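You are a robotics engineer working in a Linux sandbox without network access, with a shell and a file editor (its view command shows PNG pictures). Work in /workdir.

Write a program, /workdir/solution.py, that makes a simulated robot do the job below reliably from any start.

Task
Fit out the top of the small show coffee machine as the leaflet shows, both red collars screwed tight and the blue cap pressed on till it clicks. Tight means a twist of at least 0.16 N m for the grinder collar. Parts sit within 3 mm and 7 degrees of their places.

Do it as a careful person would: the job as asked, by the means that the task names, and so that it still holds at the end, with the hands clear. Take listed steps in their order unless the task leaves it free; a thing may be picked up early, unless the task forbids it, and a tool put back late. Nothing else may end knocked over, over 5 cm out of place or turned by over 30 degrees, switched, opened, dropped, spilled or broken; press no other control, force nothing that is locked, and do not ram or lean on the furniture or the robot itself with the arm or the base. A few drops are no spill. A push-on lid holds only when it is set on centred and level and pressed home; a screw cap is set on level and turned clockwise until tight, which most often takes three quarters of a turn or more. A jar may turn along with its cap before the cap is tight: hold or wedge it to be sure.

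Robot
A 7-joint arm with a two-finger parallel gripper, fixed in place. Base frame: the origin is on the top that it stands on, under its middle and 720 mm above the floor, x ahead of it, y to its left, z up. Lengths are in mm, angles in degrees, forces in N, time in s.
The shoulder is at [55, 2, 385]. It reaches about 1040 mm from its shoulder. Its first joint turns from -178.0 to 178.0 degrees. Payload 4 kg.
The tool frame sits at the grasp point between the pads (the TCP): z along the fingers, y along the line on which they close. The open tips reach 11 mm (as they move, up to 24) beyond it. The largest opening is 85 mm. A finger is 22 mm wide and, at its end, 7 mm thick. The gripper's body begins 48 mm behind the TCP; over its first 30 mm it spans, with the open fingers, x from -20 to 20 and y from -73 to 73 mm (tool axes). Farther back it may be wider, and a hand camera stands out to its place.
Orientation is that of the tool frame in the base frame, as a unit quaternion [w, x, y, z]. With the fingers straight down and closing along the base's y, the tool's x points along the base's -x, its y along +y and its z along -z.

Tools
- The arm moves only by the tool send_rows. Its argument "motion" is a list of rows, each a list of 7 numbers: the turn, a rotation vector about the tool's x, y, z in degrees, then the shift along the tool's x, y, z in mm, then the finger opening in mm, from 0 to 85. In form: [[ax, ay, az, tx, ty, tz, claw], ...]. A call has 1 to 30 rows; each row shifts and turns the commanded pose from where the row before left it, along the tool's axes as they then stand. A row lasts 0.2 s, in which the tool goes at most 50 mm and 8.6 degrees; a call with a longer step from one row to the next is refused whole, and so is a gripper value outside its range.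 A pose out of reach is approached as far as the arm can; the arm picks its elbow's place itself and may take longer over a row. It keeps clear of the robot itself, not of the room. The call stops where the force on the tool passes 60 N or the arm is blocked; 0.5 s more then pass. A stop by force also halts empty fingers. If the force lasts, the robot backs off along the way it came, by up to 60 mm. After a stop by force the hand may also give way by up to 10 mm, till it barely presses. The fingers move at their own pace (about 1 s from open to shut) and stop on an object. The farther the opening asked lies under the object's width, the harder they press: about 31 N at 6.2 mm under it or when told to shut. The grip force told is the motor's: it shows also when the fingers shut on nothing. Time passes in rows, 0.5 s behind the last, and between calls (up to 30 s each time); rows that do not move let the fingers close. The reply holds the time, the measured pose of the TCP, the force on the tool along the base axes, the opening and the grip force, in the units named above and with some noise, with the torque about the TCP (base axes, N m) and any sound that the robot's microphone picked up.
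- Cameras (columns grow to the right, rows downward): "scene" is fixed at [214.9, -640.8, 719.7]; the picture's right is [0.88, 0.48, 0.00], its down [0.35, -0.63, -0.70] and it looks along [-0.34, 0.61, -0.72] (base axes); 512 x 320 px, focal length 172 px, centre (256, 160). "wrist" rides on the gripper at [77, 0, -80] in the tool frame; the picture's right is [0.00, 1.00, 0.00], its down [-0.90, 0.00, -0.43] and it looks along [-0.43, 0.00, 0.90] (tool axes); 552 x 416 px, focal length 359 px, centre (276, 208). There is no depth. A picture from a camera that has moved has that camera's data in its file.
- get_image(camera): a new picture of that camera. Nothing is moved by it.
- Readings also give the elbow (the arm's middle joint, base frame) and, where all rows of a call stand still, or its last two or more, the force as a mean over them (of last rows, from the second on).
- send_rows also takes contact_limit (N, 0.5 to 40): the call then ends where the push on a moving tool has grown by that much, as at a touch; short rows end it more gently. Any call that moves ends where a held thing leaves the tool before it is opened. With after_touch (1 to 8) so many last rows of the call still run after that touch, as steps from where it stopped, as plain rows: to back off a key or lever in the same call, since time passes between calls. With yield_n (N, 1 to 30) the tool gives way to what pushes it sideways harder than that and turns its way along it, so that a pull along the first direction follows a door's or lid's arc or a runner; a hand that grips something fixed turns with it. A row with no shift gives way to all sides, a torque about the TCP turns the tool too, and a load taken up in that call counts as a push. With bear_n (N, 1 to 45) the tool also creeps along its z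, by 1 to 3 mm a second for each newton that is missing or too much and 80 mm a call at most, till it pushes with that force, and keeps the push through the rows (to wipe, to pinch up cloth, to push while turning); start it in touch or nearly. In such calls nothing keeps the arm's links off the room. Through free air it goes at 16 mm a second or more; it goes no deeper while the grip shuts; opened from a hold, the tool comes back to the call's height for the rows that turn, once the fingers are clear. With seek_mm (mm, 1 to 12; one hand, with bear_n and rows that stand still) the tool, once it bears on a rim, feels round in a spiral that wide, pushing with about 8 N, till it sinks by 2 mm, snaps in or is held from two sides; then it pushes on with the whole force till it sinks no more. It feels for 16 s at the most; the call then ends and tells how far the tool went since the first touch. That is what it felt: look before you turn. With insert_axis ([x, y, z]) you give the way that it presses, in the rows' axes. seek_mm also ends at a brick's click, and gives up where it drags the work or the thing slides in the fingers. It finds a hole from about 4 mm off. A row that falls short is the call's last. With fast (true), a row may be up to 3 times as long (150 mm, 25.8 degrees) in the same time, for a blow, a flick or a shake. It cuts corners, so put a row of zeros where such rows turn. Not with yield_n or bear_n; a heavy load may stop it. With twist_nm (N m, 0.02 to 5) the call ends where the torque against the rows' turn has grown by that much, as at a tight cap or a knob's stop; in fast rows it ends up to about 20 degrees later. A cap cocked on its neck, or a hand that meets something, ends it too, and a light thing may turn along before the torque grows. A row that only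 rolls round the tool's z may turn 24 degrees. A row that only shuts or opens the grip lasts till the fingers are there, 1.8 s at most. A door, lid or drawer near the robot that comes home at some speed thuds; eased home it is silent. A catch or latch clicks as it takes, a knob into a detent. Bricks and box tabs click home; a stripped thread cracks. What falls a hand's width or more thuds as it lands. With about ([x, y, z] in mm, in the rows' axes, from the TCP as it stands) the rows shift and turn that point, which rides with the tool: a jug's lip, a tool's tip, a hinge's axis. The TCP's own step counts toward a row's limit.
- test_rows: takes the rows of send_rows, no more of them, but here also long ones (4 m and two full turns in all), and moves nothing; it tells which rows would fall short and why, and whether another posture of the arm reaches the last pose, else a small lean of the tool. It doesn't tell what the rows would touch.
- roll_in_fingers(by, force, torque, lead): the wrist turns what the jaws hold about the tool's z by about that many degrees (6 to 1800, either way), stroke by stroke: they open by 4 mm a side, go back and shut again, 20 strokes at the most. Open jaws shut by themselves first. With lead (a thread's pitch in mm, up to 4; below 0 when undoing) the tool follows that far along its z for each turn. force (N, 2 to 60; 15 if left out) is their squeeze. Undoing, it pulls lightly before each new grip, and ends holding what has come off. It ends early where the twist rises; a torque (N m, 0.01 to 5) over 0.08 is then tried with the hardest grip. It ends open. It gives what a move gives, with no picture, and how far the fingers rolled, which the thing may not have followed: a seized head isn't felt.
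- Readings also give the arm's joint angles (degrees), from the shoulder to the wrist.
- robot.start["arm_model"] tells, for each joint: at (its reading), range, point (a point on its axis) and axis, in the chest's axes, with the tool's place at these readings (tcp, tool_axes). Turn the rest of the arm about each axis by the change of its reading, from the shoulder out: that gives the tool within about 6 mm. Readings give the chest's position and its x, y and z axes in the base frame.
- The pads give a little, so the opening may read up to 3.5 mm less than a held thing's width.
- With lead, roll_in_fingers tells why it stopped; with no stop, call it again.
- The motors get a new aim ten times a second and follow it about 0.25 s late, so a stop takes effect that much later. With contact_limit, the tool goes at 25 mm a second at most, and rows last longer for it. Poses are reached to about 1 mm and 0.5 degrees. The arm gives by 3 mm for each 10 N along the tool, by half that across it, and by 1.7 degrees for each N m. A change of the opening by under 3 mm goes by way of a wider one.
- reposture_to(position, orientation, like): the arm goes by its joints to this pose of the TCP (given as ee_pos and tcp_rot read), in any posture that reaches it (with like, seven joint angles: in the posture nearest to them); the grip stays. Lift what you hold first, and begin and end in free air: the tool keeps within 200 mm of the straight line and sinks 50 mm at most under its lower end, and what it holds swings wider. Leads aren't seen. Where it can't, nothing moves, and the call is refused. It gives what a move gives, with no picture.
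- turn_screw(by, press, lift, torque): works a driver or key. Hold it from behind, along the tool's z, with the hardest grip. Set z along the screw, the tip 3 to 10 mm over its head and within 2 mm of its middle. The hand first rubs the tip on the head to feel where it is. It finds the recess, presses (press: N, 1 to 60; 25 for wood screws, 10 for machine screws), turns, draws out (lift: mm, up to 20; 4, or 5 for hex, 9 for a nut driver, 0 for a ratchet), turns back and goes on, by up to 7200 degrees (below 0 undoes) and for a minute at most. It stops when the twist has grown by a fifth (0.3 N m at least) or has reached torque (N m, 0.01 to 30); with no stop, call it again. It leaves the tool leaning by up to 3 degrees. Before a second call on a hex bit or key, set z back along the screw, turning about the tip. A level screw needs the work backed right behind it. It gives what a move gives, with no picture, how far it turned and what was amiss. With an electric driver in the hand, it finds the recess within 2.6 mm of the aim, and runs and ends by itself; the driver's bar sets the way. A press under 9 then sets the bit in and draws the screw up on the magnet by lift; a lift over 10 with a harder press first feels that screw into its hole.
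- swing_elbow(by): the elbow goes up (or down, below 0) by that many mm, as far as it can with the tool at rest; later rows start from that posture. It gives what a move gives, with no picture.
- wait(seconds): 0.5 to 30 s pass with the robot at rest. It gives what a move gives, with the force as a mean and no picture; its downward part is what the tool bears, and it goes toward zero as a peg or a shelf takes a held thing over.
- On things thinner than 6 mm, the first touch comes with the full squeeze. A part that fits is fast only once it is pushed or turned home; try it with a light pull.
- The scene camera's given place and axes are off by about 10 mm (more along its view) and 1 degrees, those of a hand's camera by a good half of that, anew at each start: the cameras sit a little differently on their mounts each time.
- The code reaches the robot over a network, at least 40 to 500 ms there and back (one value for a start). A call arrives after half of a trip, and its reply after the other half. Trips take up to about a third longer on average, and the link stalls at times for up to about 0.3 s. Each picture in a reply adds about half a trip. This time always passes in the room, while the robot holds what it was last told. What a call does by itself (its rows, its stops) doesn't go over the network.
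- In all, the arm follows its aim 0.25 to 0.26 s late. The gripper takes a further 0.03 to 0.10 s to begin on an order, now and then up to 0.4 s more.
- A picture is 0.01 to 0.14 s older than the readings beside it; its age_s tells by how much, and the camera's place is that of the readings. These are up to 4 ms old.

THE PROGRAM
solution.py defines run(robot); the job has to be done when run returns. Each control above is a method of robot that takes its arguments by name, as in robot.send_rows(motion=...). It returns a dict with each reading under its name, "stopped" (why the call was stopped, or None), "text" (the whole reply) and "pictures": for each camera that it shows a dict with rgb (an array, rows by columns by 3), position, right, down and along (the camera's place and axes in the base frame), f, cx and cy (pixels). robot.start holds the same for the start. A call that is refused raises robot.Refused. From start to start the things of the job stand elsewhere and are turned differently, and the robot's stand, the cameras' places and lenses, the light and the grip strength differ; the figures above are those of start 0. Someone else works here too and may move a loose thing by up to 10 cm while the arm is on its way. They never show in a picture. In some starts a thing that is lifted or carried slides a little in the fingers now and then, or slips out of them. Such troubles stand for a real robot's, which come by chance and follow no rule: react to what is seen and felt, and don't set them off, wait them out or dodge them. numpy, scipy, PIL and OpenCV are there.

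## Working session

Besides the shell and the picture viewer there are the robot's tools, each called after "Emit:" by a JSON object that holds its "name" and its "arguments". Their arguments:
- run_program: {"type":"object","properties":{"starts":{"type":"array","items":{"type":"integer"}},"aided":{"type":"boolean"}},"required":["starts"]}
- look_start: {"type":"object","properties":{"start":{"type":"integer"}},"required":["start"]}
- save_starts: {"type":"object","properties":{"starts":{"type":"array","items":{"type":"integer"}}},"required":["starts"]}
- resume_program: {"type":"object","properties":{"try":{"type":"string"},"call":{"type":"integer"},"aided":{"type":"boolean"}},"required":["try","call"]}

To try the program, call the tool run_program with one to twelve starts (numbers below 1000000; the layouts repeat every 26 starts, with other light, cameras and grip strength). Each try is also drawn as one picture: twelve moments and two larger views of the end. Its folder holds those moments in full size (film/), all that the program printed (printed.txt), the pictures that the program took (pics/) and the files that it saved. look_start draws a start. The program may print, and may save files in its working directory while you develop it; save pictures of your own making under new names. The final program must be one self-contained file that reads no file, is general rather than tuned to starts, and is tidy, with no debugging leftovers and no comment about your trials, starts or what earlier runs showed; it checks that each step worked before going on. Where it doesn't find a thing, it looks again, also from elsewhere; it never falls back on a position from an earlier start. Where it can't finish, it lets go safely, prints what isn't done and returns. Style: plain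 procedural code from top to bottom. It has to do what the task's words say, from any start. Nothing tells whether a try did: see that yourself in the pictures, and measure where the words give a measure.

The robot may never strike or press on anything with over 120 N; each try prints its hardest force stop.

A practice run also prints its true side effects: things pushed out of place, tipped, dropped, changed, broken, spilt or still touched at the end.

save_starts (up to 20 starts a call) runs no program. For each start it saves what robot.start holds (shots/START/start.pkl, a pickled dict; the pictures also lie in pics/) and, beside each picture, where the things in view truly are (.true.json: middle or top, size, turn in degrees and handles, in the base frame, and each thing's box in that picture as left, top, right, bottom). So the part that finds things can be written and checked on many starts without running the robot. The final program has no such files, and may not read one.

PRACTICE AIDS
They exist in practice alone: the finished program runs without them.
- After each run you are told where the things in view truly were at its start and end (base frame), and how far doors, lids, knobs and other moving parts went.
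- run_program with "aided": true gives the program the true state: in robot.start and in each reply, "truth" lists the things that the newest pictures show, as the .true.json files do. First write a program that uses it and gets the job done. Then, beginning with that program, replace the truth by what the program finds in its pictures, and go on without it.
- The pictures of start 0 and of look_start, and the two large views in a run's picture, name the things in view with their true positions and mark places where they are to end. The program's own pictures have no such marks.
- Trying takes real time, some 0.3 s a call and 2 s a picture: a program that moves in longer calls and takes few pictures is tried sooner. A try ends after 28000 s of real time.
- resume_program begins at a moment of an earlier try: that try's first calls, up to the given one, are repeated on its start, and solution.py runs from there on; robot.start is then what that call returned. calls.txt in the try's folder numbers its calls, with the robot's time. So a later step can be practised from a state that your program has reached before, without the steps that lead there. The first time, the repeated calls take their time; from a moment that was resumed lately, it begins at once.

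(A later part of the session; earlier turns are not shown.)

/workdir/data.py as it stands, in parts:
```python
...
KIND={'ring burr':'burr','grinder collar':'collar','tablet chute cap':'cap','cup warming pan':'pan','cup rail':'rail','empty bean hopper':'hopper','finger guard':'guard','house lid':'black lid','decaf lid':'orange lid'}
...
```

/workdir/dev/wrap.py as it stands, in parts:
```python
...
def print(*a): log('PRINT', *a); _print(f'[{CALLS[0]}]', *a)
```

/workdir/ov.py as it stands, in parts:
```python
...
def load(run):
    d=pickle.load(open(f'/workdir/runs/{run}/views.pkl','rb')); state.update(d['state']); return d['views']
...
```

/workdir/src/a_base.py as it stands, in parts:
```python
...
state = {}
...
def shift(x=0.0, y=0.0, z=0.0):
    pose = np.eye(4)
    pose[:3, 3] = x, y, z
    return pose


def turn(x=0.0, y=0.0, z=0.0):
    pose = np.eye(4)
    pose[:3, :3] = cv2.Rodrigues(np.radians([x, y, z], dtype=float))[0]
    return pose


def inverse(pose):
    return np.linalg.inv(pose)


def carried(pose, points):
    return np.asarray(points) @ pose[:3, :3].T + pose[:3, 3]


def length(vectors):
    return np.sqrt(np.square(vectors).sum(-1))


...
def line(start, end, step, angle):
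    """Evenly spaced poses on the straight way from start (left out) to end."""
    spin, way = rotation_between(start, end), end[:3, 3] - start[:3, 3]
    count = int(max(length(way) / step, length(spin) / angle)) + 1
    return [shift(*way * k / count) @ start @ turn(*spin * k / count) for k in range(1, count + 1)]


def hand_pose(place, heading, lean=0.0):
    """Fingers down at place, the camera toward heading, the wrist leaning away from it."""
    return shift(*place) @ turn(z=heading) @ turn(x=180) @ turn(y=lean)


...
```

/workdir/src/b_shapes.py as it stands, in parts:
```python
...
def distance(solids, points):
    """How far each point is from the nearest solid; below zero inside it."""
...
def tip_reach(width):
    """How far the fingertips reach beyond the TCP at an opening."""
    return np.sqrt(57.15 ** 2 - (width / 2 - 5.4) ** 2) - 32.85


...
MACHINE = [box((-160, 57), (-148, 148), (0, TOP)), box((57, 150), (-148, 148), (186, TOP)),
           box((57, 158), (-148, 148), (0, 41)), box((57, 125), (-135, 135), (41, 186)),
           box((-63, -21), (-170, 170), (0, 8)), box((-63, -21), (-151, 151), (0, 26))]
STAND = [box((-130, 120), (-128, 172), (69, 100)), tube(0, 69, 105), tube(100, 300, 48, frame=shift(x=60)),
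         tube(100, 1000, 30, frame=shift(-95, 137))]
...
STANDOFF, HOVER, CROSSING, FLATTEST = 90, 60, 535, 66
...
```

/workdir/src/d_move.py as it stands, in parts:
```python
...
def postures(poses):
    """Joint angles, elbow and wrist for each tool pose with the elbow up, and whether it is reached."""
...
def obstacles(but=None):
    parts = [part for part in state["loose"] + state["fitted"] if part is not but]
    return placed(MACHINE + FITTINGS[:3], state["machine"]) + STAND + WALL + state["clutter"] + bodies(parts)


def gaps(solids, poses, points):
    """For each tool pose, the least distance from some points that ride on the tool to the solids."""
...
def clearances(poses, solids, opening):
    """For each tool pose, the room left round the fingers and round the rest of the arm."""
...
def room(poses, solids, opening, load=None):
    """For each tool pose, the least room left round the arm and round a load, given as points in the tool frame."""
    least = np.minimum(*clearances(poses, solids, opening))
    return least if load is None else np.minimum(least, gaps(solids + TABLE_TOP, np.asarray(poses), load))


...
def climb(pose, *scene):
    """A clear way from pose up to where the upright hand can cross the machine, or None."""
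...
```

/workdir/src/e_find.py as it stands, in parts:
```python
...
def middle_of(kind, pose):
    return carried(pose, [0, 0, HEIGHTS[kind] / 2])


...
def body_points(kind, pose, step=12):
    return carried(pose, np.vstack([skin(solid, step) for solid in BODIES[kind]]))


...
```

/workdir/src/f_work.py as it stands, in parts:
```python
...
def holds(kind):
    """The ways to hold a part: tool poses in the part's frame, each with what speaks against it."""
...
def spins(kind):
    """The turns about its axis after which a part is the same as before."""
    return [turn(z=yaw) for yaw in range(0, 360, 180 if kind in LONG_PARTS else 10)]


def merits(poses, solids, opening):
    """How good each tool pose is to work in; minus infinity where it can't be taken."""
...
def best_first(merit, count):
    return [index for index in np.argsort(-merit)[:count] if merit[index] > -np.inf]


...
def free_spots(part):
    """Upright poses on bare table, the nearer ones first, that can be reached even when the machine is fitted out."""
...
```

```bash
cd /workdir && grep -v "^   \." runs/021_start3/log.txt | cut -c1-420 | head -40; grep -v "^   \." runs/021_start50/log.txt | grep -E "EXAMINE|PRINT|survey|!!|REFUS|cpu" | cut -c1-220
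```

```text
[20 31s] machine [327.4  -0.5   0. ] [0.0, 0.0, -0.26]
[54 99s] EXAMINE [ 147.4 -130.     0. ] False [('ring burr', [145.0, -130.0, 12.0], 0, 175.0)]
[58 104s] EXAMINE [ 147.4 -130.     0. ] False [('ring burr', [145.0, -130.0, 12.0], 0, 175.0)]
[62 111s] EXAMINE [ 138. -126.    0.] [('burr', array([ 145.6, -130.3,   12. ]), 0, 1.01)] [('ring burr', [145.0, -130.0, 12.0], 0, 175.0)]
[62 111s] survey [('orange lid', 152, 517, 1.55), ('collar', 444, -486, 1.68), ('collar', 299, 377, 1.59), ('cap', 304, -433, 1.68), ('black lid', 272, -585, 1.47), ('hopper', 260, -328, 1.71), ('hopper', 198, 224, 1.68), ('pan', 480, -278, 1.39), ('rail', 437, 514, 1.17), ('burr', 386, 266, 1.55), ('guard', 489, 197, 1.35), ('guard', 386, -240, 1.33), ('burr', 146, -130, 1.01)] missing [] clutter []
[63 117s] REFUSED reposture_to it found no way there; nothing moved
[64 117s] place True 0.84 burr [ 145.5 -130.1   12. ] [('ring burr', [145.0, -130.0, 12.0], 0, 175.0)]
[64 117s] plan burr None
[65 119s] REFUSED reposture_to it found no way there; nothing moved
[66 119s] place True 0.88 burr [ 145.6 -130.    12. ] [('ring burr', [145.0, -130.0, 12.0], 0, 175.0)]
[66 119s] plan burr None
[66 119s] PRINT drag False [('burr', array([ 145.6, -130. ])), ('burr', array([ 145.6, -130. ]))]
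[70 126s] place True 1.68 hopper [ 259.9 -328.3   43. ] [('empty bean hopper', [259.0, -328.0, 43.0], 0, -3.0)]
[70 126s] plan hopper ([-0.0, -0.0, -1.0], 22, array([40. , 23.9]))
[73 130s] place True 1.77 hopper [ 259.2 -328.2   43. ] [('empty bean hopper', [259.0, -328.0, 43.0], 0, -3.0)]
[75 132s] place True 1.76 hopper [ 259.  -328.2   43. ] [('empty bean hopper', [259.0, -328.0, 43.0], 0, -3.0)]
[78 136s] place True 1.75 hopper [ 258.8 -328.2   43. ] [('empty bean hopper', [259.0, -328.0, 43.0], 0, -3.0)]
[80 140s] PRINT house burr: the hopper slipped out of the fingers
[97 171s] EXAMINE [ 218.1 -346.5    0. ] [('hopper', array([ 217.9, -346.7,   39.7]), 52, 1.49)] [('empty bean hopper', [217.0, -347.0, 39.0], 52, -18.0)]
[99 179s] REFUSED reposture_to it found no way there; nothing moved
[100 179s] place True 0.78 burr [ 145.6 -130.4   12. ] [('ring burr', [145.0, -130.0, 12.0], 0, 175.0)]
[100 179s] plan burr None
[101 181s] REFUSED reposture_to it found no way there; nothing moved
[102 181s] place True 1.05 burr [ 145.7 -130.2   12. ] [('ring burr', [145.0, -130.0, 12.0], 0, 175.0)]
[102 181s] plan burr None
[102 181s] PRINT drag False [('burr', array([ 145.7, -130.2])), ('hopper', array([ 248.9, -332.6]))]
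[106 187s] place True 1.52 hopper [ 218.3 -346.6   39.4] [('empty bean hopper', [217.0, -347.0, 39.0], 52, -18.0)]
[106 187s] plan hopper None
[106 187s] PRINT house burr: there is no room to grip the burr
[108 193s] REFUSED reposture_to it found no way there; nothing moved
[109 195s] REFUSED reposture_to it found no way there; nothing moved
[110 195s] place True 1.03 burr [ 145.6 -130.6   12. ] [('ring burr', [145.0, -130.0, 12.0], 0, 175.0)]
[110 195s] plan burr None
[111 197s] REFUSED reposture_to it found no way there; nothing moved
[112 197s] place True 0.89 burr [ 145.7 -130.1   12. ] [('ring burr', [145.0, -130.0, 12.0], 0, 175.0)]
[112 197s] plan burr None
[112 197s] PRINT drag False [('burr', array([ 145.7, -130.1])), ('hopper', array([ 249.3, -332.6]))]
[116 204s] place True 1.52 hopper [ 218.1 -346.3   39.8] [('empty bean hopper', [217.0, -347.0, 39.0], 52, -18.0)]
[116 204s] plan hopper None
[116 204s] PRINT house burr: there is no room to grip the burr
[57 126s] EXAMINE [ 85.4 290.    0. ] [('hopper', array([ 86. , 289.5,  43. ]), 0, 1.13)] [('empty bean hopper', [86.0, 290.0, 43.0], 0, -46.0)]
[62 148s] EXAMINE [  6.2 156.9   0. ] False []
[66 171s] EXAMINE [  6.2 156.9   0. ] False []
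[74 201s] EXAMINE [528. 502.   0.] False []
[79 221s] EXAMINE [384. 314.   0.] False []
[95 268s] EXAMINE [ 168. -616.    0.] False []
[101 289s] EXAMINE [  12. -668.    0.] False []
[129 363s] EXAMINE [  5.9 156.5   0. ] False []
[133 384s] EXAMINE [  5.9 156.5   0. ] False []
[141 411s] EXAMINE [530. 502.   0.] False []
[146 432s] EXAMINE [386. 314.   0.] False []
[154 460s] EXAMINE [328. -16.   0.] False [('finger guard', [347.0, -25.0, 28.0], 0, -28.0)]
[167 502s] EXAMINE [ 168. -616.    0.] False []
[188 564s] EXAMINE [287.2 211.5 290. ] False []
[199 599s] EXAMINE [287.2  71.5 290. ] [('guard', array([245.9,  78.6, 318.4]), 162, 1.29)] []
[208 630s] EXAMINE [365.2 217.5 290. ] False []
[217 656s] EXAMINE [403.2  -0.5 290. ] False []
[217 656s] survey [('orange lid', 178, 524, 1.51), ('collar', 251, -305, 1.62), ('collar', 370, 591, 1.6), ('cap', 374, -278, 1.63), ('black lid', 253, -438, 1.44), ('hopper', 297, -136, 1.56), ('pan', 472, -110, 1.54), 
[260 746s] !! ['stopped in row 8: the held thing left the tool; the commanded pose is now the measured one']
[260 749s] PRINT decaf burr: the burr slipped out of the fingers
[276 782s] EXAMINE [458.7 407.5   0. ] False [('cup rail', [461.0, 407.0, 29.0], 0, -127.0)]
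[286 808s] EXAMINE [339.  461.8   0. ] [('burr', array([339.4, 461.9,  12. ]), 0, 1.61)] [('ring burr', [339.0, 462.0, 12.0], 0, -176.0)]
[296 832s] EXAMINE [458.7 407.5   0. ] False [('cup rail', [461.0, 407.0, 29.0], 0, -127.0)]
[304 854s] EXAMINE [528.3 500.6   0. ] False []
[309 867s] EXAMINE [386.3 314.6   0. ] False []
[314 880s] EXAMINE [136.3 278.6   0. ] False [('empty bean hopper', [86.0, 290.0, 43.0], 0, -46.0)]
[322 898s] PRINT decaf burr: the burr is no longer where it was
[339 934s] EXAMINE [460.6 406.5   0. ] False [('cup rail', [461.0, 407.0, 29.0], 0, -127.0)]
[348 958s] EXAMINE [324.9 538.7   0. ] [('burr', array([325. , 538.7,  12. ]), 0, 1.4)] [('ring burr', [325.0, 539.0, 12.0], 0, -177.0), ('grinder collar', [370.0, 592.0, 16.0], 0, -175.0)]
[358 988s] EXAMINE [460.6 406.5   0. ] False [('cup rail', [461.0, 407.0, 29.0], 0, -127.0)]
[366 1010s] EXAMINE [527.3 501.7   0. ] False []
[371 1024s] EXAMINE [385.3 313.7   0. ] False []
[381 1051s] EXAMINE [323.3 579.7   0. ] False [('ring burr', [325.0, 539.0, 12.0], 0, -177.0), ('grinder collar', [370.0, 592.0, 16.0], 0, -175.0)]
[386 1064s] EXAMINE [135.3 277.7   0. ] False [('empty bean hopper', [86.0, 290.0, 43.0], 0, -46.0)]
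[600 1681s] EXAMINE [ 85.4 289.6   0. ] [('hopper', array([ 85.9, 289.5,  43. ]), 0, 1.14)] [('empty bean hopper', [86.0, 290.0, 43.0], 0, -46.0)]
[616 1736s] EXAMINE [ 168. -616.    0.] False []
[622 1752s] EXAMINE [  14. -670.    0.] False []
[629 1771s] EXAMINE [326. -18.   0.] [('guard', array([347.5, -25.3,  28. ]), 0, 1.69)] [('finger guard', [347.0, -25.0, 28.0], 0, -28.0)]
[629 1771s] survey [('orange lid', 178, 524, 1.51), ('black lid', 253, -438, 1.41), ('hopper', 297, -137, 1.55), ('rail', 464, 405, 1.31), ('guard', 208, 389, 1.27), ('hopper', 86, 290, 1.14), ('guard', 348, -25, 1.69)] 
[697 1918s] REFUSED reposture_to it found no way there; nothing moved
[706 1936s] REFUSED reposture_to it found no way there; nothing moved
[707 1938s] REFUSED reposture_to it found no way there; nothing moved
[816 2170s] !! ['stopped in row 7: the held thing left the tool; the commanded pose is now the measured one']
[816 2173s] PRINT decaf lid: the orange lid slipped out of the fingers
[832 2205s] EXAMINE [176.9 524.2   0. ] [('orange lid', array([177.1, 524.4,  15. ]), 0, 1.59)] [('decaf lid', [177.0, 525.0, 15.0], 0, -164.0)]
[877 2292s] PRINT All parts are fitted.
[877 2292s] cpu 396.366118789
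```

```bash
cd /workdir && cat ov.py vw.py ed.py; cat dev/e1.py; ls dev
```

```text
import pickle,glob,sys,time
exec(''.join(open(f).read() for f in sorted(glob.glob('/workdir/src/*.py'))))
from data import *; from sheet import sheet
np.set_printoptions(precision=2,suppress=True,linewidth=200)
def true_pose(t): return shift(t['centre'][0],t['centre'][1],t['foot_top_z'][0])@turn(z=t['yaw'])
def overlay(v,pts,c,half,size=400,gamma=1):
    u=pixels(v,np.array(c,float)); h=half*v['lens'][0,0]/carried(inverse(camera(v)),c)[2]; sc=size/2/h
    im=cv2.warpAffine((255*(v['rgb']/255.)**gamma).astype('uint8'),np.array([[1/sc,0,u[0]-h],[0,1/sc,u[1]-h]]),(size,size),flags=cv2.INTER_CUBIC|cv2.WARP_INVERSE_MAP)
    for q in (pixels(v,pts)-u+h)*sc:
        if np.abs(q).max()<5000: cv2.circle(im,(int(round(q[0])),int(round(q[1]))),1,(0,255,0),-1)
    return im
state['white']=np.array([200.,195,185]); cv2.setNumThreads(1)
def load(run):
    d=pickle.load(open(f'/workdir/runs/{run}/views.pkl','rb')); state.update(d['state']); return d['views']
def full(v):
    if 'rgb' not in v:
        v['rgb']=cv2.imdecode(v['png'],1).astype('f4'); v['edges']=edge_field(v['rgb']); v['masks']={}
    return v
def show(ims,out,cols=3,scale=1):
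    ims=[cv2.resize(np.uint8(i),None,fx=scale,fy=scale,interpolation=cv2.INTER_AREA) for i in ims]; ims+=[0*ims[0]]*(-len(ims)%cols)
    cv2.imwrite(out,np.vstack([np.hstack(ims[k:k+cols]) for k in range(0,len(ims),cols)])[...,::-1])
def lab(im,t):
    im=np.ascontiguousarray(np.uint8(im)); cv2.putText(im,str(t),(4,18),0,.6,(255,255,0),2); return im
from ov import *
# vw.py out cols run:call,call ...
ims=[]
for a in sys.argv[3:]:
    r,c=a.split(':'); V=load(r); 
    for v in V:
        if v['call'] in eval('['+c+']') if '..' not in c else int(c.split('..')[0])<=v['call']<=int(c.split('..')[1]):
            im=full(v)['rgb']; im=np.clip(im*min(3,200/np.percentile(im,95)),0,255); ims.append(lab(im,f"{r[4:]} {v['call']}"))
show(ims,sys.argv[1],int(sys.argv[2]),min(1,1500/552/int(sys.argv[2])))
def sub(f,a,b,new):
    s=open(f).read(); i=s.index(a); j=s.index(b,i) if b else len(s); open(f,'w').write(s[:i]+new+s[j:])
def rep(f,a,b):
    s=open(f).read(); assert a in s,(f,a); open(f,'w').write(s.replace(a,b))
A,B,C,D,E_,F=['/workdir/src/'+n+'.py' for n in('a_base','b_shapes','c_see','d_move','e_find','f_work')]
def _run(robot):
    state.update(robot=robot, claw=85, sounds="", mount_error=np.eye(4), held=None, lost_at=None, loose=[], fitted=[], clutter=[])
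    note(robot.start); reposture(hand_pose((237,-22,420),0)); rng=np.random.default_rng(0); out=[]
    def go(tag,rows,**o):
        r=send(rows,**o); out.append((tag,rows,state['tool'].copy(),r['joint angles']))
    go('0',[STILL])
    for k in range(20): go('tiny',[[0,0,0,*rng.normal(0,.5,3)]])
    for k in range(20): go('tinyc',[[0,0,0,*rng.normal(0,.5,3)]],contact_limit=6)
    for k in range(20): go('tiny+still',[[0,0,0,*rng.normal(0,.5,3)]]+[STILL]*2)
    for k in range(20): go('updown',[[0,0,0,0,0,10*(-1)**k]])
    for k in range(20): go('updown8',[[0,0,0,0,0,1.25*(-1)**k]]*8)
    for k in range(20): go('updown8c',[[0,0,0,0,0,1.25*(-1)**k]]*8,contact_limit=6)
    for k in range(20): go('creep',[[0,0,0,0,0.2,0]])
    for k in range(10): go('eps',[[0,0,0,0,0,0.001]])
    pickle.dump(out,open('e1.pkl','wb'))
e1.py
m1.py
m2.py
m3.py
m4.py
mlib.py
old_base.py
w1.py
wrap.py
x1.py
x2.py
x3.py
x4.py
x5.py
xlib.py
```

```bash
cd /workdir && export OMP_NUM_THREADS=1 OPENBLAS_NUM_THREADS=1 && python3 vw.py pics/a.png 3 021_start3:52..64 021_start50:147..154 021_start50:623..629 && python3 - <<'E'
from ov import *
V=load('021_start3'); print([v['call'] for v in V])
E
```

```text
[2, 3, 6, 9, 12, 14, 18, 20, 27, 30, 32, 35, 38, 40, 42, 45, 47, 49, 52, 54, 56, 58, 60, 62, 64, 66, 70, 73, 75, 78, 85, 88, 92, 97, 100, 102, 106, 110, 112, 116, 120, 122, 126, 130, 132, 135, 138, 143, 148]
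```

View /workdir/pics/a.png

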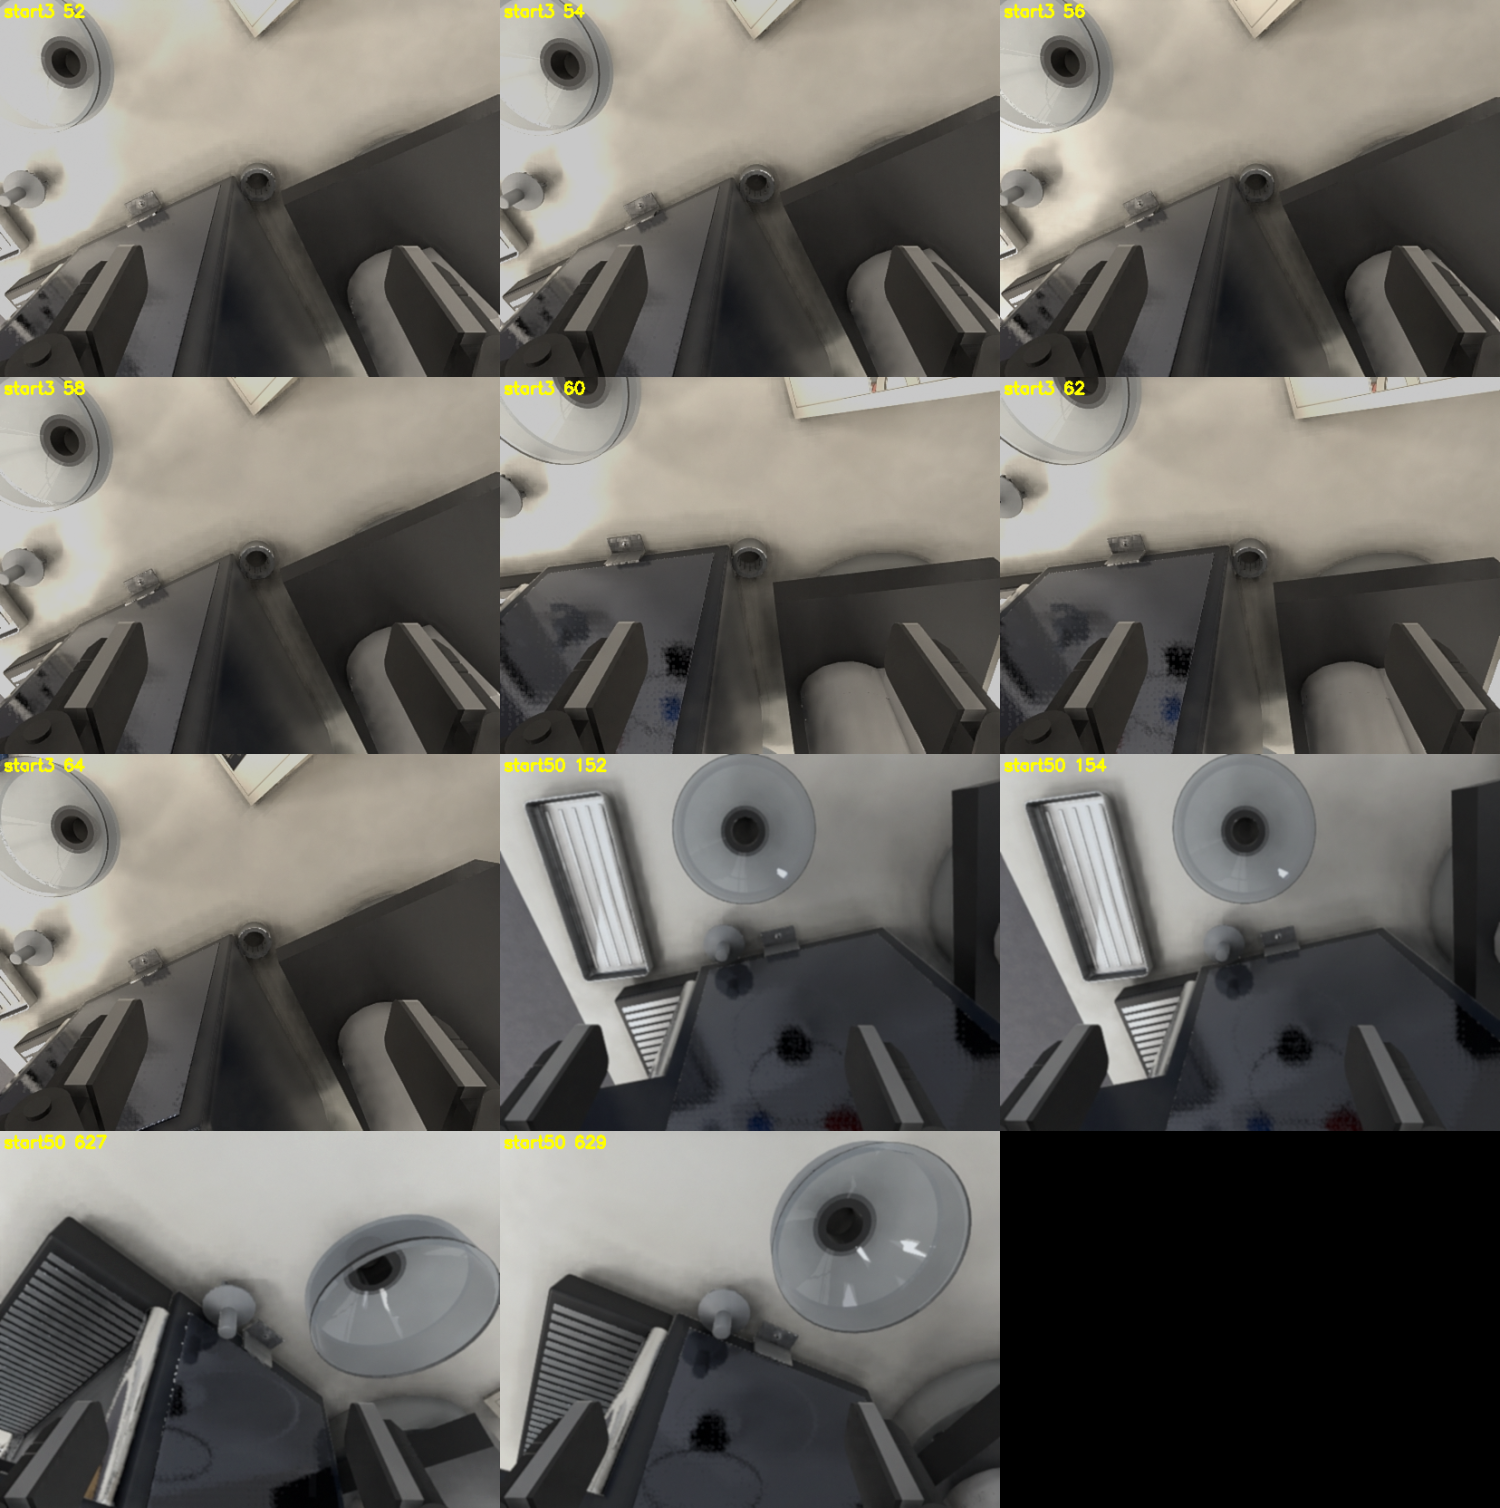

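```bash
cd /workdir && export OMP_NUM_THREADS=1 OPENBLAS_NUM_THREADS=1 && cat > t_drag.py <<'E'
from ov import *
V=load('021_start3')
part=[p for p in state['loose'] if p['kind']=='burr' and p['pose'][1,3]<0][0]
kind, solids, (cells, bare) = part["kind"], obstacles(part), state["table"]
body, middle = body_points(kind, part["pose"]), middle_of(kind, part["pose"])
ch=[(h,l) for h in range(0, 360, 10) for l in range(-60, 61, 12)]
tools = [hand_pose([*middle[:2], body[:, 2].max() + 11 * abs(np.sin(np.radians(lean))) - 6], heading, lean) @ shift(z=-tip_reach(0)) for heading,lean in ch]
ways = {angle:np.array([shift(*(turn(z=angle) @ shift(far))[:2, 3]) for far in range(10, 101, 10)]) for angle in range(0, 360, 15)}
for a,way in ways.items():
    if gaps(solids, way, body).min() > min(distance(solids, body).min() - 1, 5): print(a, length(cells[bare > 40] - carried(way[-1], middle)).min(initial=99))
m=merits(tools,solids,0)
for i in best_first(m,10): print(ch[i],m[i],np.ravel(clearances([tools[i]],solids,0)), postures([tools[i]])[0])
im=np.uint8(np.clip(bare*3,0,255)); im=cv2.resize(im,None,fx=12,fy=12,interpolation=0); im=np.dstack([im]*3)
for p in state['loose']:
    c=(p['pose'][:2,3]-cells[0,0,:2])/20*12+6; cv2.circle(im,(int(c[1]),int(c[0])),5,(0,0,255),-1)
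cv2.imwrite('pics/a.png',im)
h=[p for p in state['loose'] if p['kind']=='hopper' and p['pose'][1,3]<0][0]
print(h['pose'])
ways = [(hold, h["pose"] @ spin @ hold, cost) for hold, cost in holds('hopper') for spin in spins('hopper')]
P=np.array([w[1] for w in ways]); print(postures(P)[3].sum(), len(P)); m=merits(P,obstacles(h),22); print((m>-np.inf).sum(), len(free_spots(h)))
print(np.sort(np.degrees(np.arccos(-P[:,2,2])))[:20])
E
python3 t_drag.py
```

```text
90 99.0
180 61.09750604234944
195 36.907387693636295
210 15.461486501191079
225 17.1670969261296
240 14.619855076425006
255 12.39951772707167
270 13.141192273598069
[[   0.45    0.53   -0.72  249.21]
 [  -0.89    0.31   -0.33 -332.52]
 [   0.05    0.79    0.61   13.35]
 [   0.      0.      0.      1.  ]]
632 792
5 11
[ 9.8   9.8   9.8   9.8  10.46 10.46 10.46 10.46 13.82 13.82 13.82 13.82 15.2  15.2  15.2  15.2  19.56 19.56 19.56 19.56]
```

View /workdir/pics/a.png

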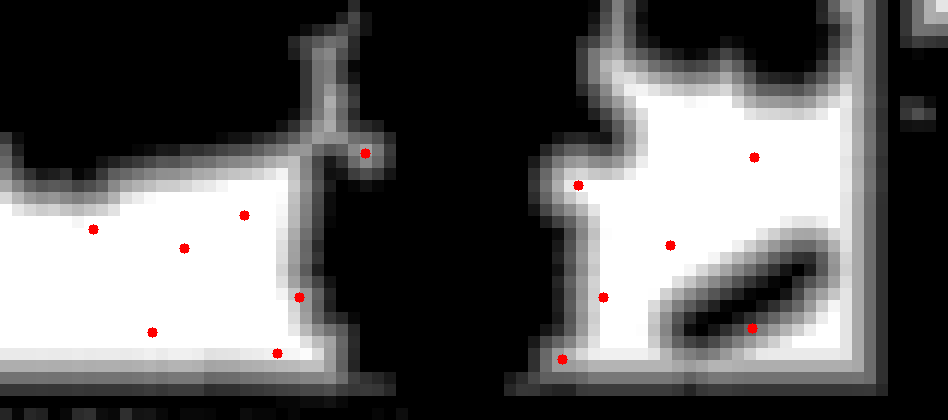

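```bash
cd /workdir && export OMP_NUM_THREADS=1 OPENBLAS_NUM_THREADS=1 && cat > t_drag.py <<'E'
from ov import *
V=load('021_start3')
part=[p for p in state['loose'] if p['kind']=='burr' and p['pose'][1,3]<0][0]
kind, solids, (cells, bare) = part["kind"], obstacles(part), state["table"]
body, middle = body_points(kind, part["pose"]), middle_of(kind, part["pose"])
ch=[(h,l,r) for h in range(0, 360, 10) for l in range(-60, 61, 6) for r in range(-30,31,10)]
tools = np.array([hand_pose([*middle[:2], body[:, 2].max() + 11 * abs(np.sin(np.radians(lean))) - 6], heading, lean)@turn(x=r) @ shift(z=-tip_reach(0)) for heading,lean,r in ch])
for name,S in (('all',solids),('fixed',solids[:len(MACHINE)+3+len(STAND)+1])):
    f,r=clearances(tools,S,0); m=np.minimum(f,r); print(name,(m>0).sum())
    for i in np.argsort(-m)[:6]: print(ch[i],f[i].round(1),r[i].round(1),postures([tools[i]])[0], tools[i][:3,2])
    z=[i for i in range(len(ch)) if ch[i][2]==0]
    for i in sorted(z,key=lambda i:-m[i])[:6]: print('  r0',ch[i],f[i].round(1),r[i].round(1),postures([tools[i]])[0], tools[i][:3,2])
h=[p for p in state['loose'] if p['kind']=='hopper' and p['pose'][1,3]<0][0]
ways = [(hold, h["pose"] @ spin @ hold, cost) for hold, cost in holds('hopper') for spin in spins('hopper')]
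P=np.array([w[1] for w in ways]); S=obstacles(h); m=merits(P,S,22)
snug = min(5, distance(S, body_points('hopper', h["pose"])).min() - 1)
for i in best_first(m,5):
    hold,tool,_=ways[i]
    way, load = np.array(line(tool, tool @ shift(z=-STANDOFF), 10, 5)), body_points('hopper', inverse(hold))
    print(tool[:3,2],np.ravel(clearances([tool],S,22)),room(way,S,22).min(),gaps(S,way,load).min(),snug,bool(climb(way[-1],S,22,load)), postures([tool])[0])
f,r=clearances(P,S,22); sl=np.degrees(np.arccos(-P[:,2,2]))
for i in np.argsort(sl)[:40:3]: print(sl[i].round(),f[i].round(1),r[i].round(1),postures([P[i]])[0],P[i][:3,3])
E
python3 t_drag.py
```

```text
all 0
(80, 54, 20) 1.1 -3.5 [[-65.69  70.72  -0.   103.72  -9.53  61.95 164.94]] [-0.2   0.81 -0.55]
(240, -30, -30) -1.6 -3.5 [[-61.28  61.17  -0.   118.07  -9.47  42.16 -41.08]] [-0.22  0.63 -0.75]
(60, 48, 30) 2.7 -3.8 [[-69.59  69.42  -0.   106.33 -11.97  58.74 154.68]] [-0.11  0.81 -0.58]
(250, -36, -30) -2.9 -5.0 [[-58.47  63.6   -0.   113.66  -6.74  48.24 -34.98]] [-0.3   0.65 -0.7 ]
(260, -42, -20) -0.5 -5.3 [[-62.07  63.57  -0.   113.9   -9.01  48.2  -21.35]] [-0.23  0.68 -0.7 ]
(270, -48, -10) 2.3 -5.6 [[-65.54  65.46  -0.   111.37 -10.61  51.89  -9.66]] [-0.17  0.73 -0.66]
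  r0 (280, -48, 0) 5.0 -5.7 [[-67.51  64.92  -0.   112.54 -12.02  50.48  -0.71]] [-0.13  0.73 -0.67]
  r0 (290, -60, 0) 1.2 -9.7 [[-62.19  73.25  -0.    99.74  -7.35  66.94  -1.03]] [-0.3   0.81 -0.5 ]
  r0 (280, -60, 0) 5.0 -9.7 [[-68.68  73.17  -0.   100.82 -10.73  65.9   -1.29]] [-0.15  0.85 -0.5 ]
  r0 (280, -42, 0) 5.0 -10.2 [[-66.69  61.23  -0.   118.44 -13.23  42.32  -0.11]] [-0.12  0.66 -0.74]
  r0 (280, -54, 0) 5.0 -10.6 [[-68.16  68.92  -0.   106.66 -11.24  58.32  -1.06]] [-0.14  0.8  -0.59]
  r0 (290, -54, 0) 1.2 -12.1 [[-61.84  68.99  -0.   105.63  -7.68  59.33  -0.89]] [-0.28  0.76 -0.59]
fixed 75
(280, -42, 30) 12.7 11.1 [[-93.39  66.55  -0.   119.72 -30.21  44.44  33.16]] [ 0.39  0.66 -0.64]
(270, -42, 30) 14.4 10.1 [[-99.9   66.98  -0.   123.01 -36.29  41.61  36.75]] [ 0.5   0.58 -0.64]
(90, 42, -30) 14.4 10.1 [[ -99.9    66.98   -0.    123.01  -36.29   41.61 -143.25]] [ 0.5   0.58 -0.64]
(100, 42, -30) 12.7 9.7 [[ -93.39   66.55   -0.    119.72  -30.21   44.44 -146.84]] [ 0.39  0.66 -0.64]
(110, 48, -30) 9.6 10.4 [[ -86.07   69.3    -0.    111.67  -22.03   53.68 -155.32]] [ 0.25  0.78 -0.58]
(270, -48, 20) 13.3 9.1 [[-90.65  67.02  -0.   117.33 -27.11  47.14  19.66]] [ 0.34  0.7  -0.63]
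  r0 (260, -54, 0) 9.2 3.8 [[-80.91  68.79  -0.   110.32 -18.89  54.84  -0.36]] [ 0.14  0.8  -0.59]
  r0 (250, -54, 0) 10.3 3.8 [[-87.36  68.81  -0.   112.86 -23.12  52.46   0.81]] [ 0.28  0.76 -0.59]
  r0 (260, -48, 0) 8.9 3.8 [[-79.81  64.88  -0.   116.03 -20.48  47.15   0.43]] [ 0.13  0.73 -0.67]
  r0 (270, -54, 0) 8.3 3.4 [[-74.51  68.85  -0.   108.24 -14.96  56.81  -0.93]] [ 0.    0.81 -0.59]
  r0 (250, -48, 0) 9.7 3.2 [[-86.03  64.96  -0.   118.47 -25.34  44.88   1.98]] [ 0.25  0.7  -0.67]
  r0 (260, -42, 0) 8.6 -0.1 [[-78.43  61.3   -0.   121.76 -22.92  39.17   1.78]] [ 0.12  0.66 -0.74]
[ 0.12  0.14 -0.98] [40.    3.98] -7.614548191850744 19.10245930747662 5 True [[-73.3   50.25  -0.   102.27 -15.98  34.08 107.28]]
[ 0.06  0.57 -0.82] [40.    4.03] -7.096483767869998 19.251914732862005 5 True [[-74.02  54.89  -0.    93.35 -13.76  65.28  75.82]]
[ 0.17  0.03 -0.99] [40.    2.25] -6.906521124337971 16.334857205291982 5 True [[-73.12  46.82  -0.   110.14 -24.82  23.69 122.92]]
[ 0.08  0.25 -0.97] [40.    1.31] -8.257548429175998 21.23048034831841 5 True [[-73.93  54.38  -0.    94.27 -12.37  44.57  97.17]]
[ 0.06  0.47 -0.88] [40.    2.41] -6.760366298379154 21.05903279390658 5 True [[-73.35  50.69  -0.   101.36 -13.23  54.79  83.08]]
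10.0 40.0 -32.7 [[-73.12  46.82  -0.   110.14 -24.82  23.69 -57.08]] [ 213.31 -410.12   78.72]
10.0 40.0 2.3 [[-73.12  46.82  -0.   110.14 -24.82  23.69 122.92]] [ 213.31 -410.12   78.72]
10.0 40.0 -57.2 [[-74.53  43.21  -0.   124.16 -26.04  20.29 -60.2 ]] [ 168.73 -308.4    80.62]
14.0 40.0 -3.1 [[-73.53  44.35  -0.   117.75 -49.31  14.98 154.8 ]] [ 217.36 -405.     86.26]
15.0 40.0 1.3 [[-73.93  54.38  -0.    94.27 -12.37  44.57  97.17]] [ 202.64 -415.87   63.01]
15.0 40.0 -37.7 [[-73.93  54.38  -0.    94.27 -12.37  44.57 -82.83]] [ 202.64 -415.87   63.01]
20.0 -99.0 -99.0 [[-85.48  46.31  -0.   126.82 -59.45  22.18 171.  ]] [ 160.79 -310.27   72.01]
20.0 -99.0 -99.0 [[ -84.39   49.69   -0.    140.97 -142.99   27.35  269.51]] [ 152.32 -315.92   57.18]
20.0 40.0 -25.1 [[-79.85  52.52  -0.   100.41 -29.23  39.28 124.38]] [ 206.43 -414.42   70.07]
20.0 40.0 -56.8 [[-79.85  52.52  -0.   100.41 -29.23  39.28 -55.62]] [ 206.43 -414.42   70.07]
21.0 40.0 -42.3 [[-74.91  59.01  -0.    86.24 -10.9   54.81 -90.69]] [ 196.34 -416.35   55.31]
21.0 -99.0 -99.0 [[-88.72  48.02  -0.   130.71 -84.4   21.52 207.58]] [ 155.42 -313.08   64.15]
22.0 40.0 -35.8 [[-81.35  46.54  -0.   116.45 -30.17  35.39 121.16]] [ 173.32 -309.45   87.26]
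22.0 40.0 -32.6 [[-80.11  55.96  -0.    93.88 -23.92  46.92 111.4 ]] [ 200.62 -416.21   62.23]
```

```bash
cd /workdir && export OMP_NUM_THREADS=1 OPENBLAS_NUM_THREADS=1 && python3 vw.py pics/a.png 4 021_start3:27..49 021_start3:85..88 && python3 - <<'E'
from ov import *
V=load('021_start3'); print([(*c['frame'][:2,3].astype(int).tolist(),int(c['outer'])) for c in state['clutter']])
lay=pickle.load(open('layouts.pkl','rb'))
for s in range(26):
    print(s,[(t['name'][:14],t['centre'][:2],t['size'],t['yaw']) for t in lay[s][1] if t['name'] not in KIND] if s<3 else [(t['name'][:6],*map(int,t['centre'][:2])) for t in lay[s][1] if t['name'] not in KIND])
E
```

```text
[(-38, -730, 158), (-56, -730, 154), (-74, -730, 151), (-100, -730, 148), (-16, -708, 141), (-4, -688, 132), (8, -670, 125), (32, -636, 119), (20, -652, 119), (44, -620, 119), (46, -598, 112), (46, -578, 107), (16, -378, 102), (52, -554, 96), (26, -398, 95), (22, -356, 94), (50, -534, 91), (34, -416, 90), (50, -516, 88), (40, -434, 85), (50, -498, 85), (44, -450, 85), (48, -474, 84), (-100, 540, 77), (-24, -382, 77), (34, -326, 76), (-100, 410, 75), (-76, 552, 66), (-100, 436, 65), (-100, 512, 65), (-50, -386, 65), (-100, 454, 61), (-100, 494, 61), (-56, 562, 60), (-70, -388, 59), (-100, 472, 58), (-100, -390, 57)]
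0 [('coffee bag', [-68.0, 450.0], [125.0, 62.0, 215.0], 82.0), ('coffee bag', [-38.0, 609.0], [125.0, 62.0, 215.0], 73.0)]
1 [('coffee bag', [-38.0, 509.0], [125.0, 62.0, 215.0], 73.0), ('coffee bag', [-68.0, 350.0], [125.0, 62.0, 215.0], 82.0)]
2 [('coffee bag', [-68.0, 450.0], [125.0, 62.0, 215.0], 82.0), ('coffee bag', [-38.0, 609.0], [125.0, 62.0, 215.0], 73.0)]
3 [('coffee', -68, 400), ('coffee', -38, 559)]
4 [('coffee', -68, 500)]
5 [('coffee', -38, 509), ('coffee', -68, 350)]
6 [('coffee', -68, 450), ('coffee', -38, 609)]
7 [('coffee', -68, 450), ('coffee', -38, 609)]
8 [('coffee', -68, 450), ('coffee', -38, 609)]
9 [('coffee', -68, 450), ('coffee', -38, 609), ('leafle', 15, -439)]
10 [('coffee', -68, 500), ('coffee', -38, 659), ('leafle', 24, -367)]
11 [('coffee', -68, 450), ('coffee', -38, 609), ('leafle', 8, -431)]
12 [('coffee', -68, 500), ('coffee', -38, 659), ('leafle', -4, -413)]
13 [('coffee', -68, 450), ('coffee', -38, 609), ('leafle', -7, -456)]
14 [('coffee', -68, 450), ('coffee', -38, 609), ('leafle', -7, -456)]
15 [('coffee', -68, 450), ('coffee', -38, 609), ('leafle', -2, -459)]
16 [('coffee', -68, 450), ('coffee', -38, 609), ('leafle', -1, -455)]
17 [('coffee', -68, 450), ('coffee', -38, 609), ('leafle', 25, -426)]
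18 [('coffee', -68, 350), ('coffee', -38, 509), ('leafle', 0, -556)]
19 [('coffee', -68, 450), ('coffee', -38, 609), ('leafle', 28, -420)]
20 [('coffee', -68, 450), ('coffee', -38, 609), ('leafle', -7, -456)]
21 [('coffee', -68, 450), ('coffee', -38, 609), ('leafle', -7, -456)]
22 [('coffee', -68, 450), ('coffee', -38, 609), ('leafle', -2, -460)]
23 [('coffee', -68, 450), ('coffee', -38, 609), ('leafle', 25, -410)]
24 [('coffee', -68, 550), ('coffee', -38, 709), ('leafle', -5, -366)]
25 [('coffee', -68, 450), ('coffee', -38, 609), ('leafle', 10, -420)]
```

View /workdir/pics/a.png

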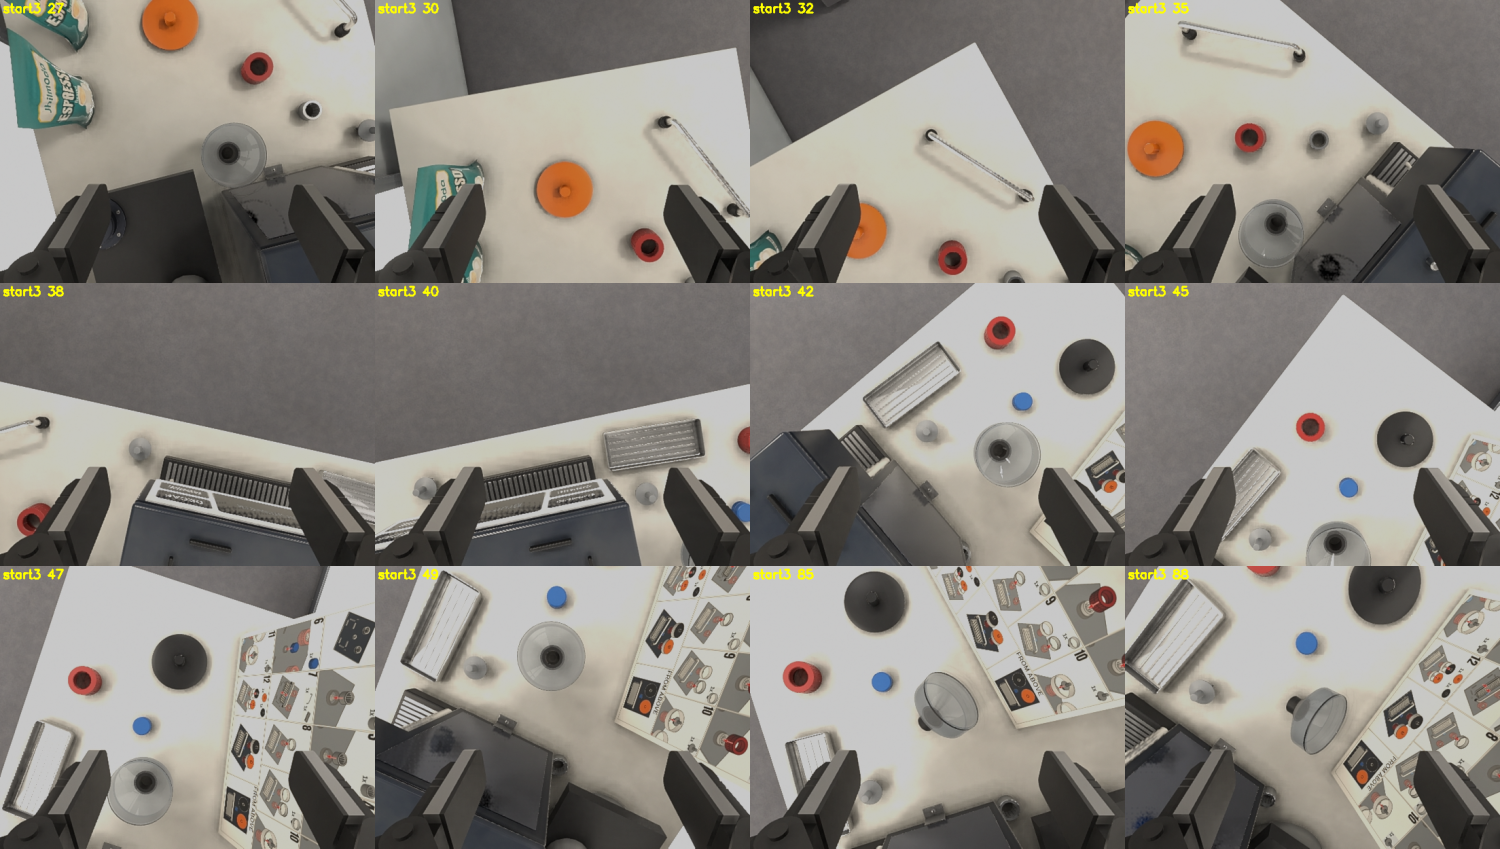

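```bash
cd /workdir && export OMP_NUM_THREADS=1 OPENBLAS_NUM_THREADS=1 && python3 - <<'E'
from ov import *
lay=pickle.load(open('layouts.pkl','rb'))
for s in range(9,26):
    print(s,lay[s][0],[(t['name'],t['centre'],t['size'],t['yaw'],t.get('tilt'),t['foot_top_z']) for t in lay[s][1] if 'leaf' in t['name']])
V=load('021_start3')
for v in V:
    t=[t for t in v['truth'] or [] if 'leaf' in t['name']]
    if t: print(t); break
E
ls runs/021_start3/film | head -20
```

```text
9 50 [('leaflet', [15.0, -439.0, 133.0], [420.0, 193.0, 265.0], 107.0, 0, [0.0, 265.0])]
10 100 [('leaflet', [24.0, -367.0, 133.0], [420.0, 193.0, 265.0], 106.0, 0, [0.0, 265.0])]
11 50 [('leaflet', [8.0, -431.0, 133.0], [420.0, 193.0, 265.0], 107.0, 0, [0.0, 265.0])]
12 100 [('leaflet', [-4.0, -413.0, 133.0], [420.0, 193.0, 265.0], 108.0, 0, [0.0, 265.0])]
13 50 [('leaflet', [-7.0, -456.0, 133.0], [420.0, 193.0, 265.0], 110.0, 0, [0.0, 265.0])]
14 50 [('leaflet', [-7.0, -456.0, 133.0], [420.0, 193.0, 265.0], 110.0, 0, [0.0, 265.0])]
15 50 [('leaflet', [-2.0, -459.0, 133.0], [420.0, 193.0, 265.0], 111.0, 0, [0.0, 265.0])]
16 50 [('leaflet', [-1.0, -455.0, 133.0], [420.0, 193.0, 265.0], 111.0, 0, [0.0, 265.0])]
17 50 [('leaflet', [25.0, -426.0, 133.0], [420.0, 193.0, 265.0], 108.0, 0, [0.0, 265.0])]
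18 -50 [('leaflet', [0.0, -556.0, 133.0], [420.0, 193.0, 265.0], 108.0, 0, [0.0, 265.0])]
19 50 [('leaflet', [28.0, -420.0, 133.0], [420.0, 193.0, 265.0], 107.0, 0, [0.0, 265.0])]
20 50 [('leaflet', [-7.0, -456.0, 133.0], [420.0, 193.0, 265.0], 110.0, 0, [0.0, 265.0])]
21 50 [('leaflet', [-7.0, -456.0, 133.0], [420.0, 193.0, 265.0], 110.0, 0, [0.0, 265.0])]
22 50 [('leaflet', [-2.0, -460.0, 133.0], [420.0, 193.0, 265.0], 109.0, 0, [0.0, 265.0])]
23 50 [('leaflet', [25.0, -410.0, 133.0], [420.0, 193.0, 265.0], 104.0, 0, [0.0, 265.0])]
24 150 [('leaflet', [-5.0, -366.0, 133.0], [420.0, 193.0, 265.0], 109.0, 0, [0.0, 265.0])]
25 50 [('leaflet', [10.0, -420.0, 133.0], [420.0, 193.0, 265.0], 104.0, 0, [0.0, 265.0])]
[{'name': 'leaflet', 'centre': [30.0, -493.0, 133.0], 'size': [420.0, 193.0, 265.0], 'yaw': 102.0, 'tilt': 0, 'foot_top_z': [0.0, 265.0]}]
00_0s.png
01_19s.png
02_37s.png
03_49s.png
04_66s.png
05_103s.png
06_124s.png
07_147s.png
08_176s.png
09_197s.png
10_232s.png
11_259s.png
```

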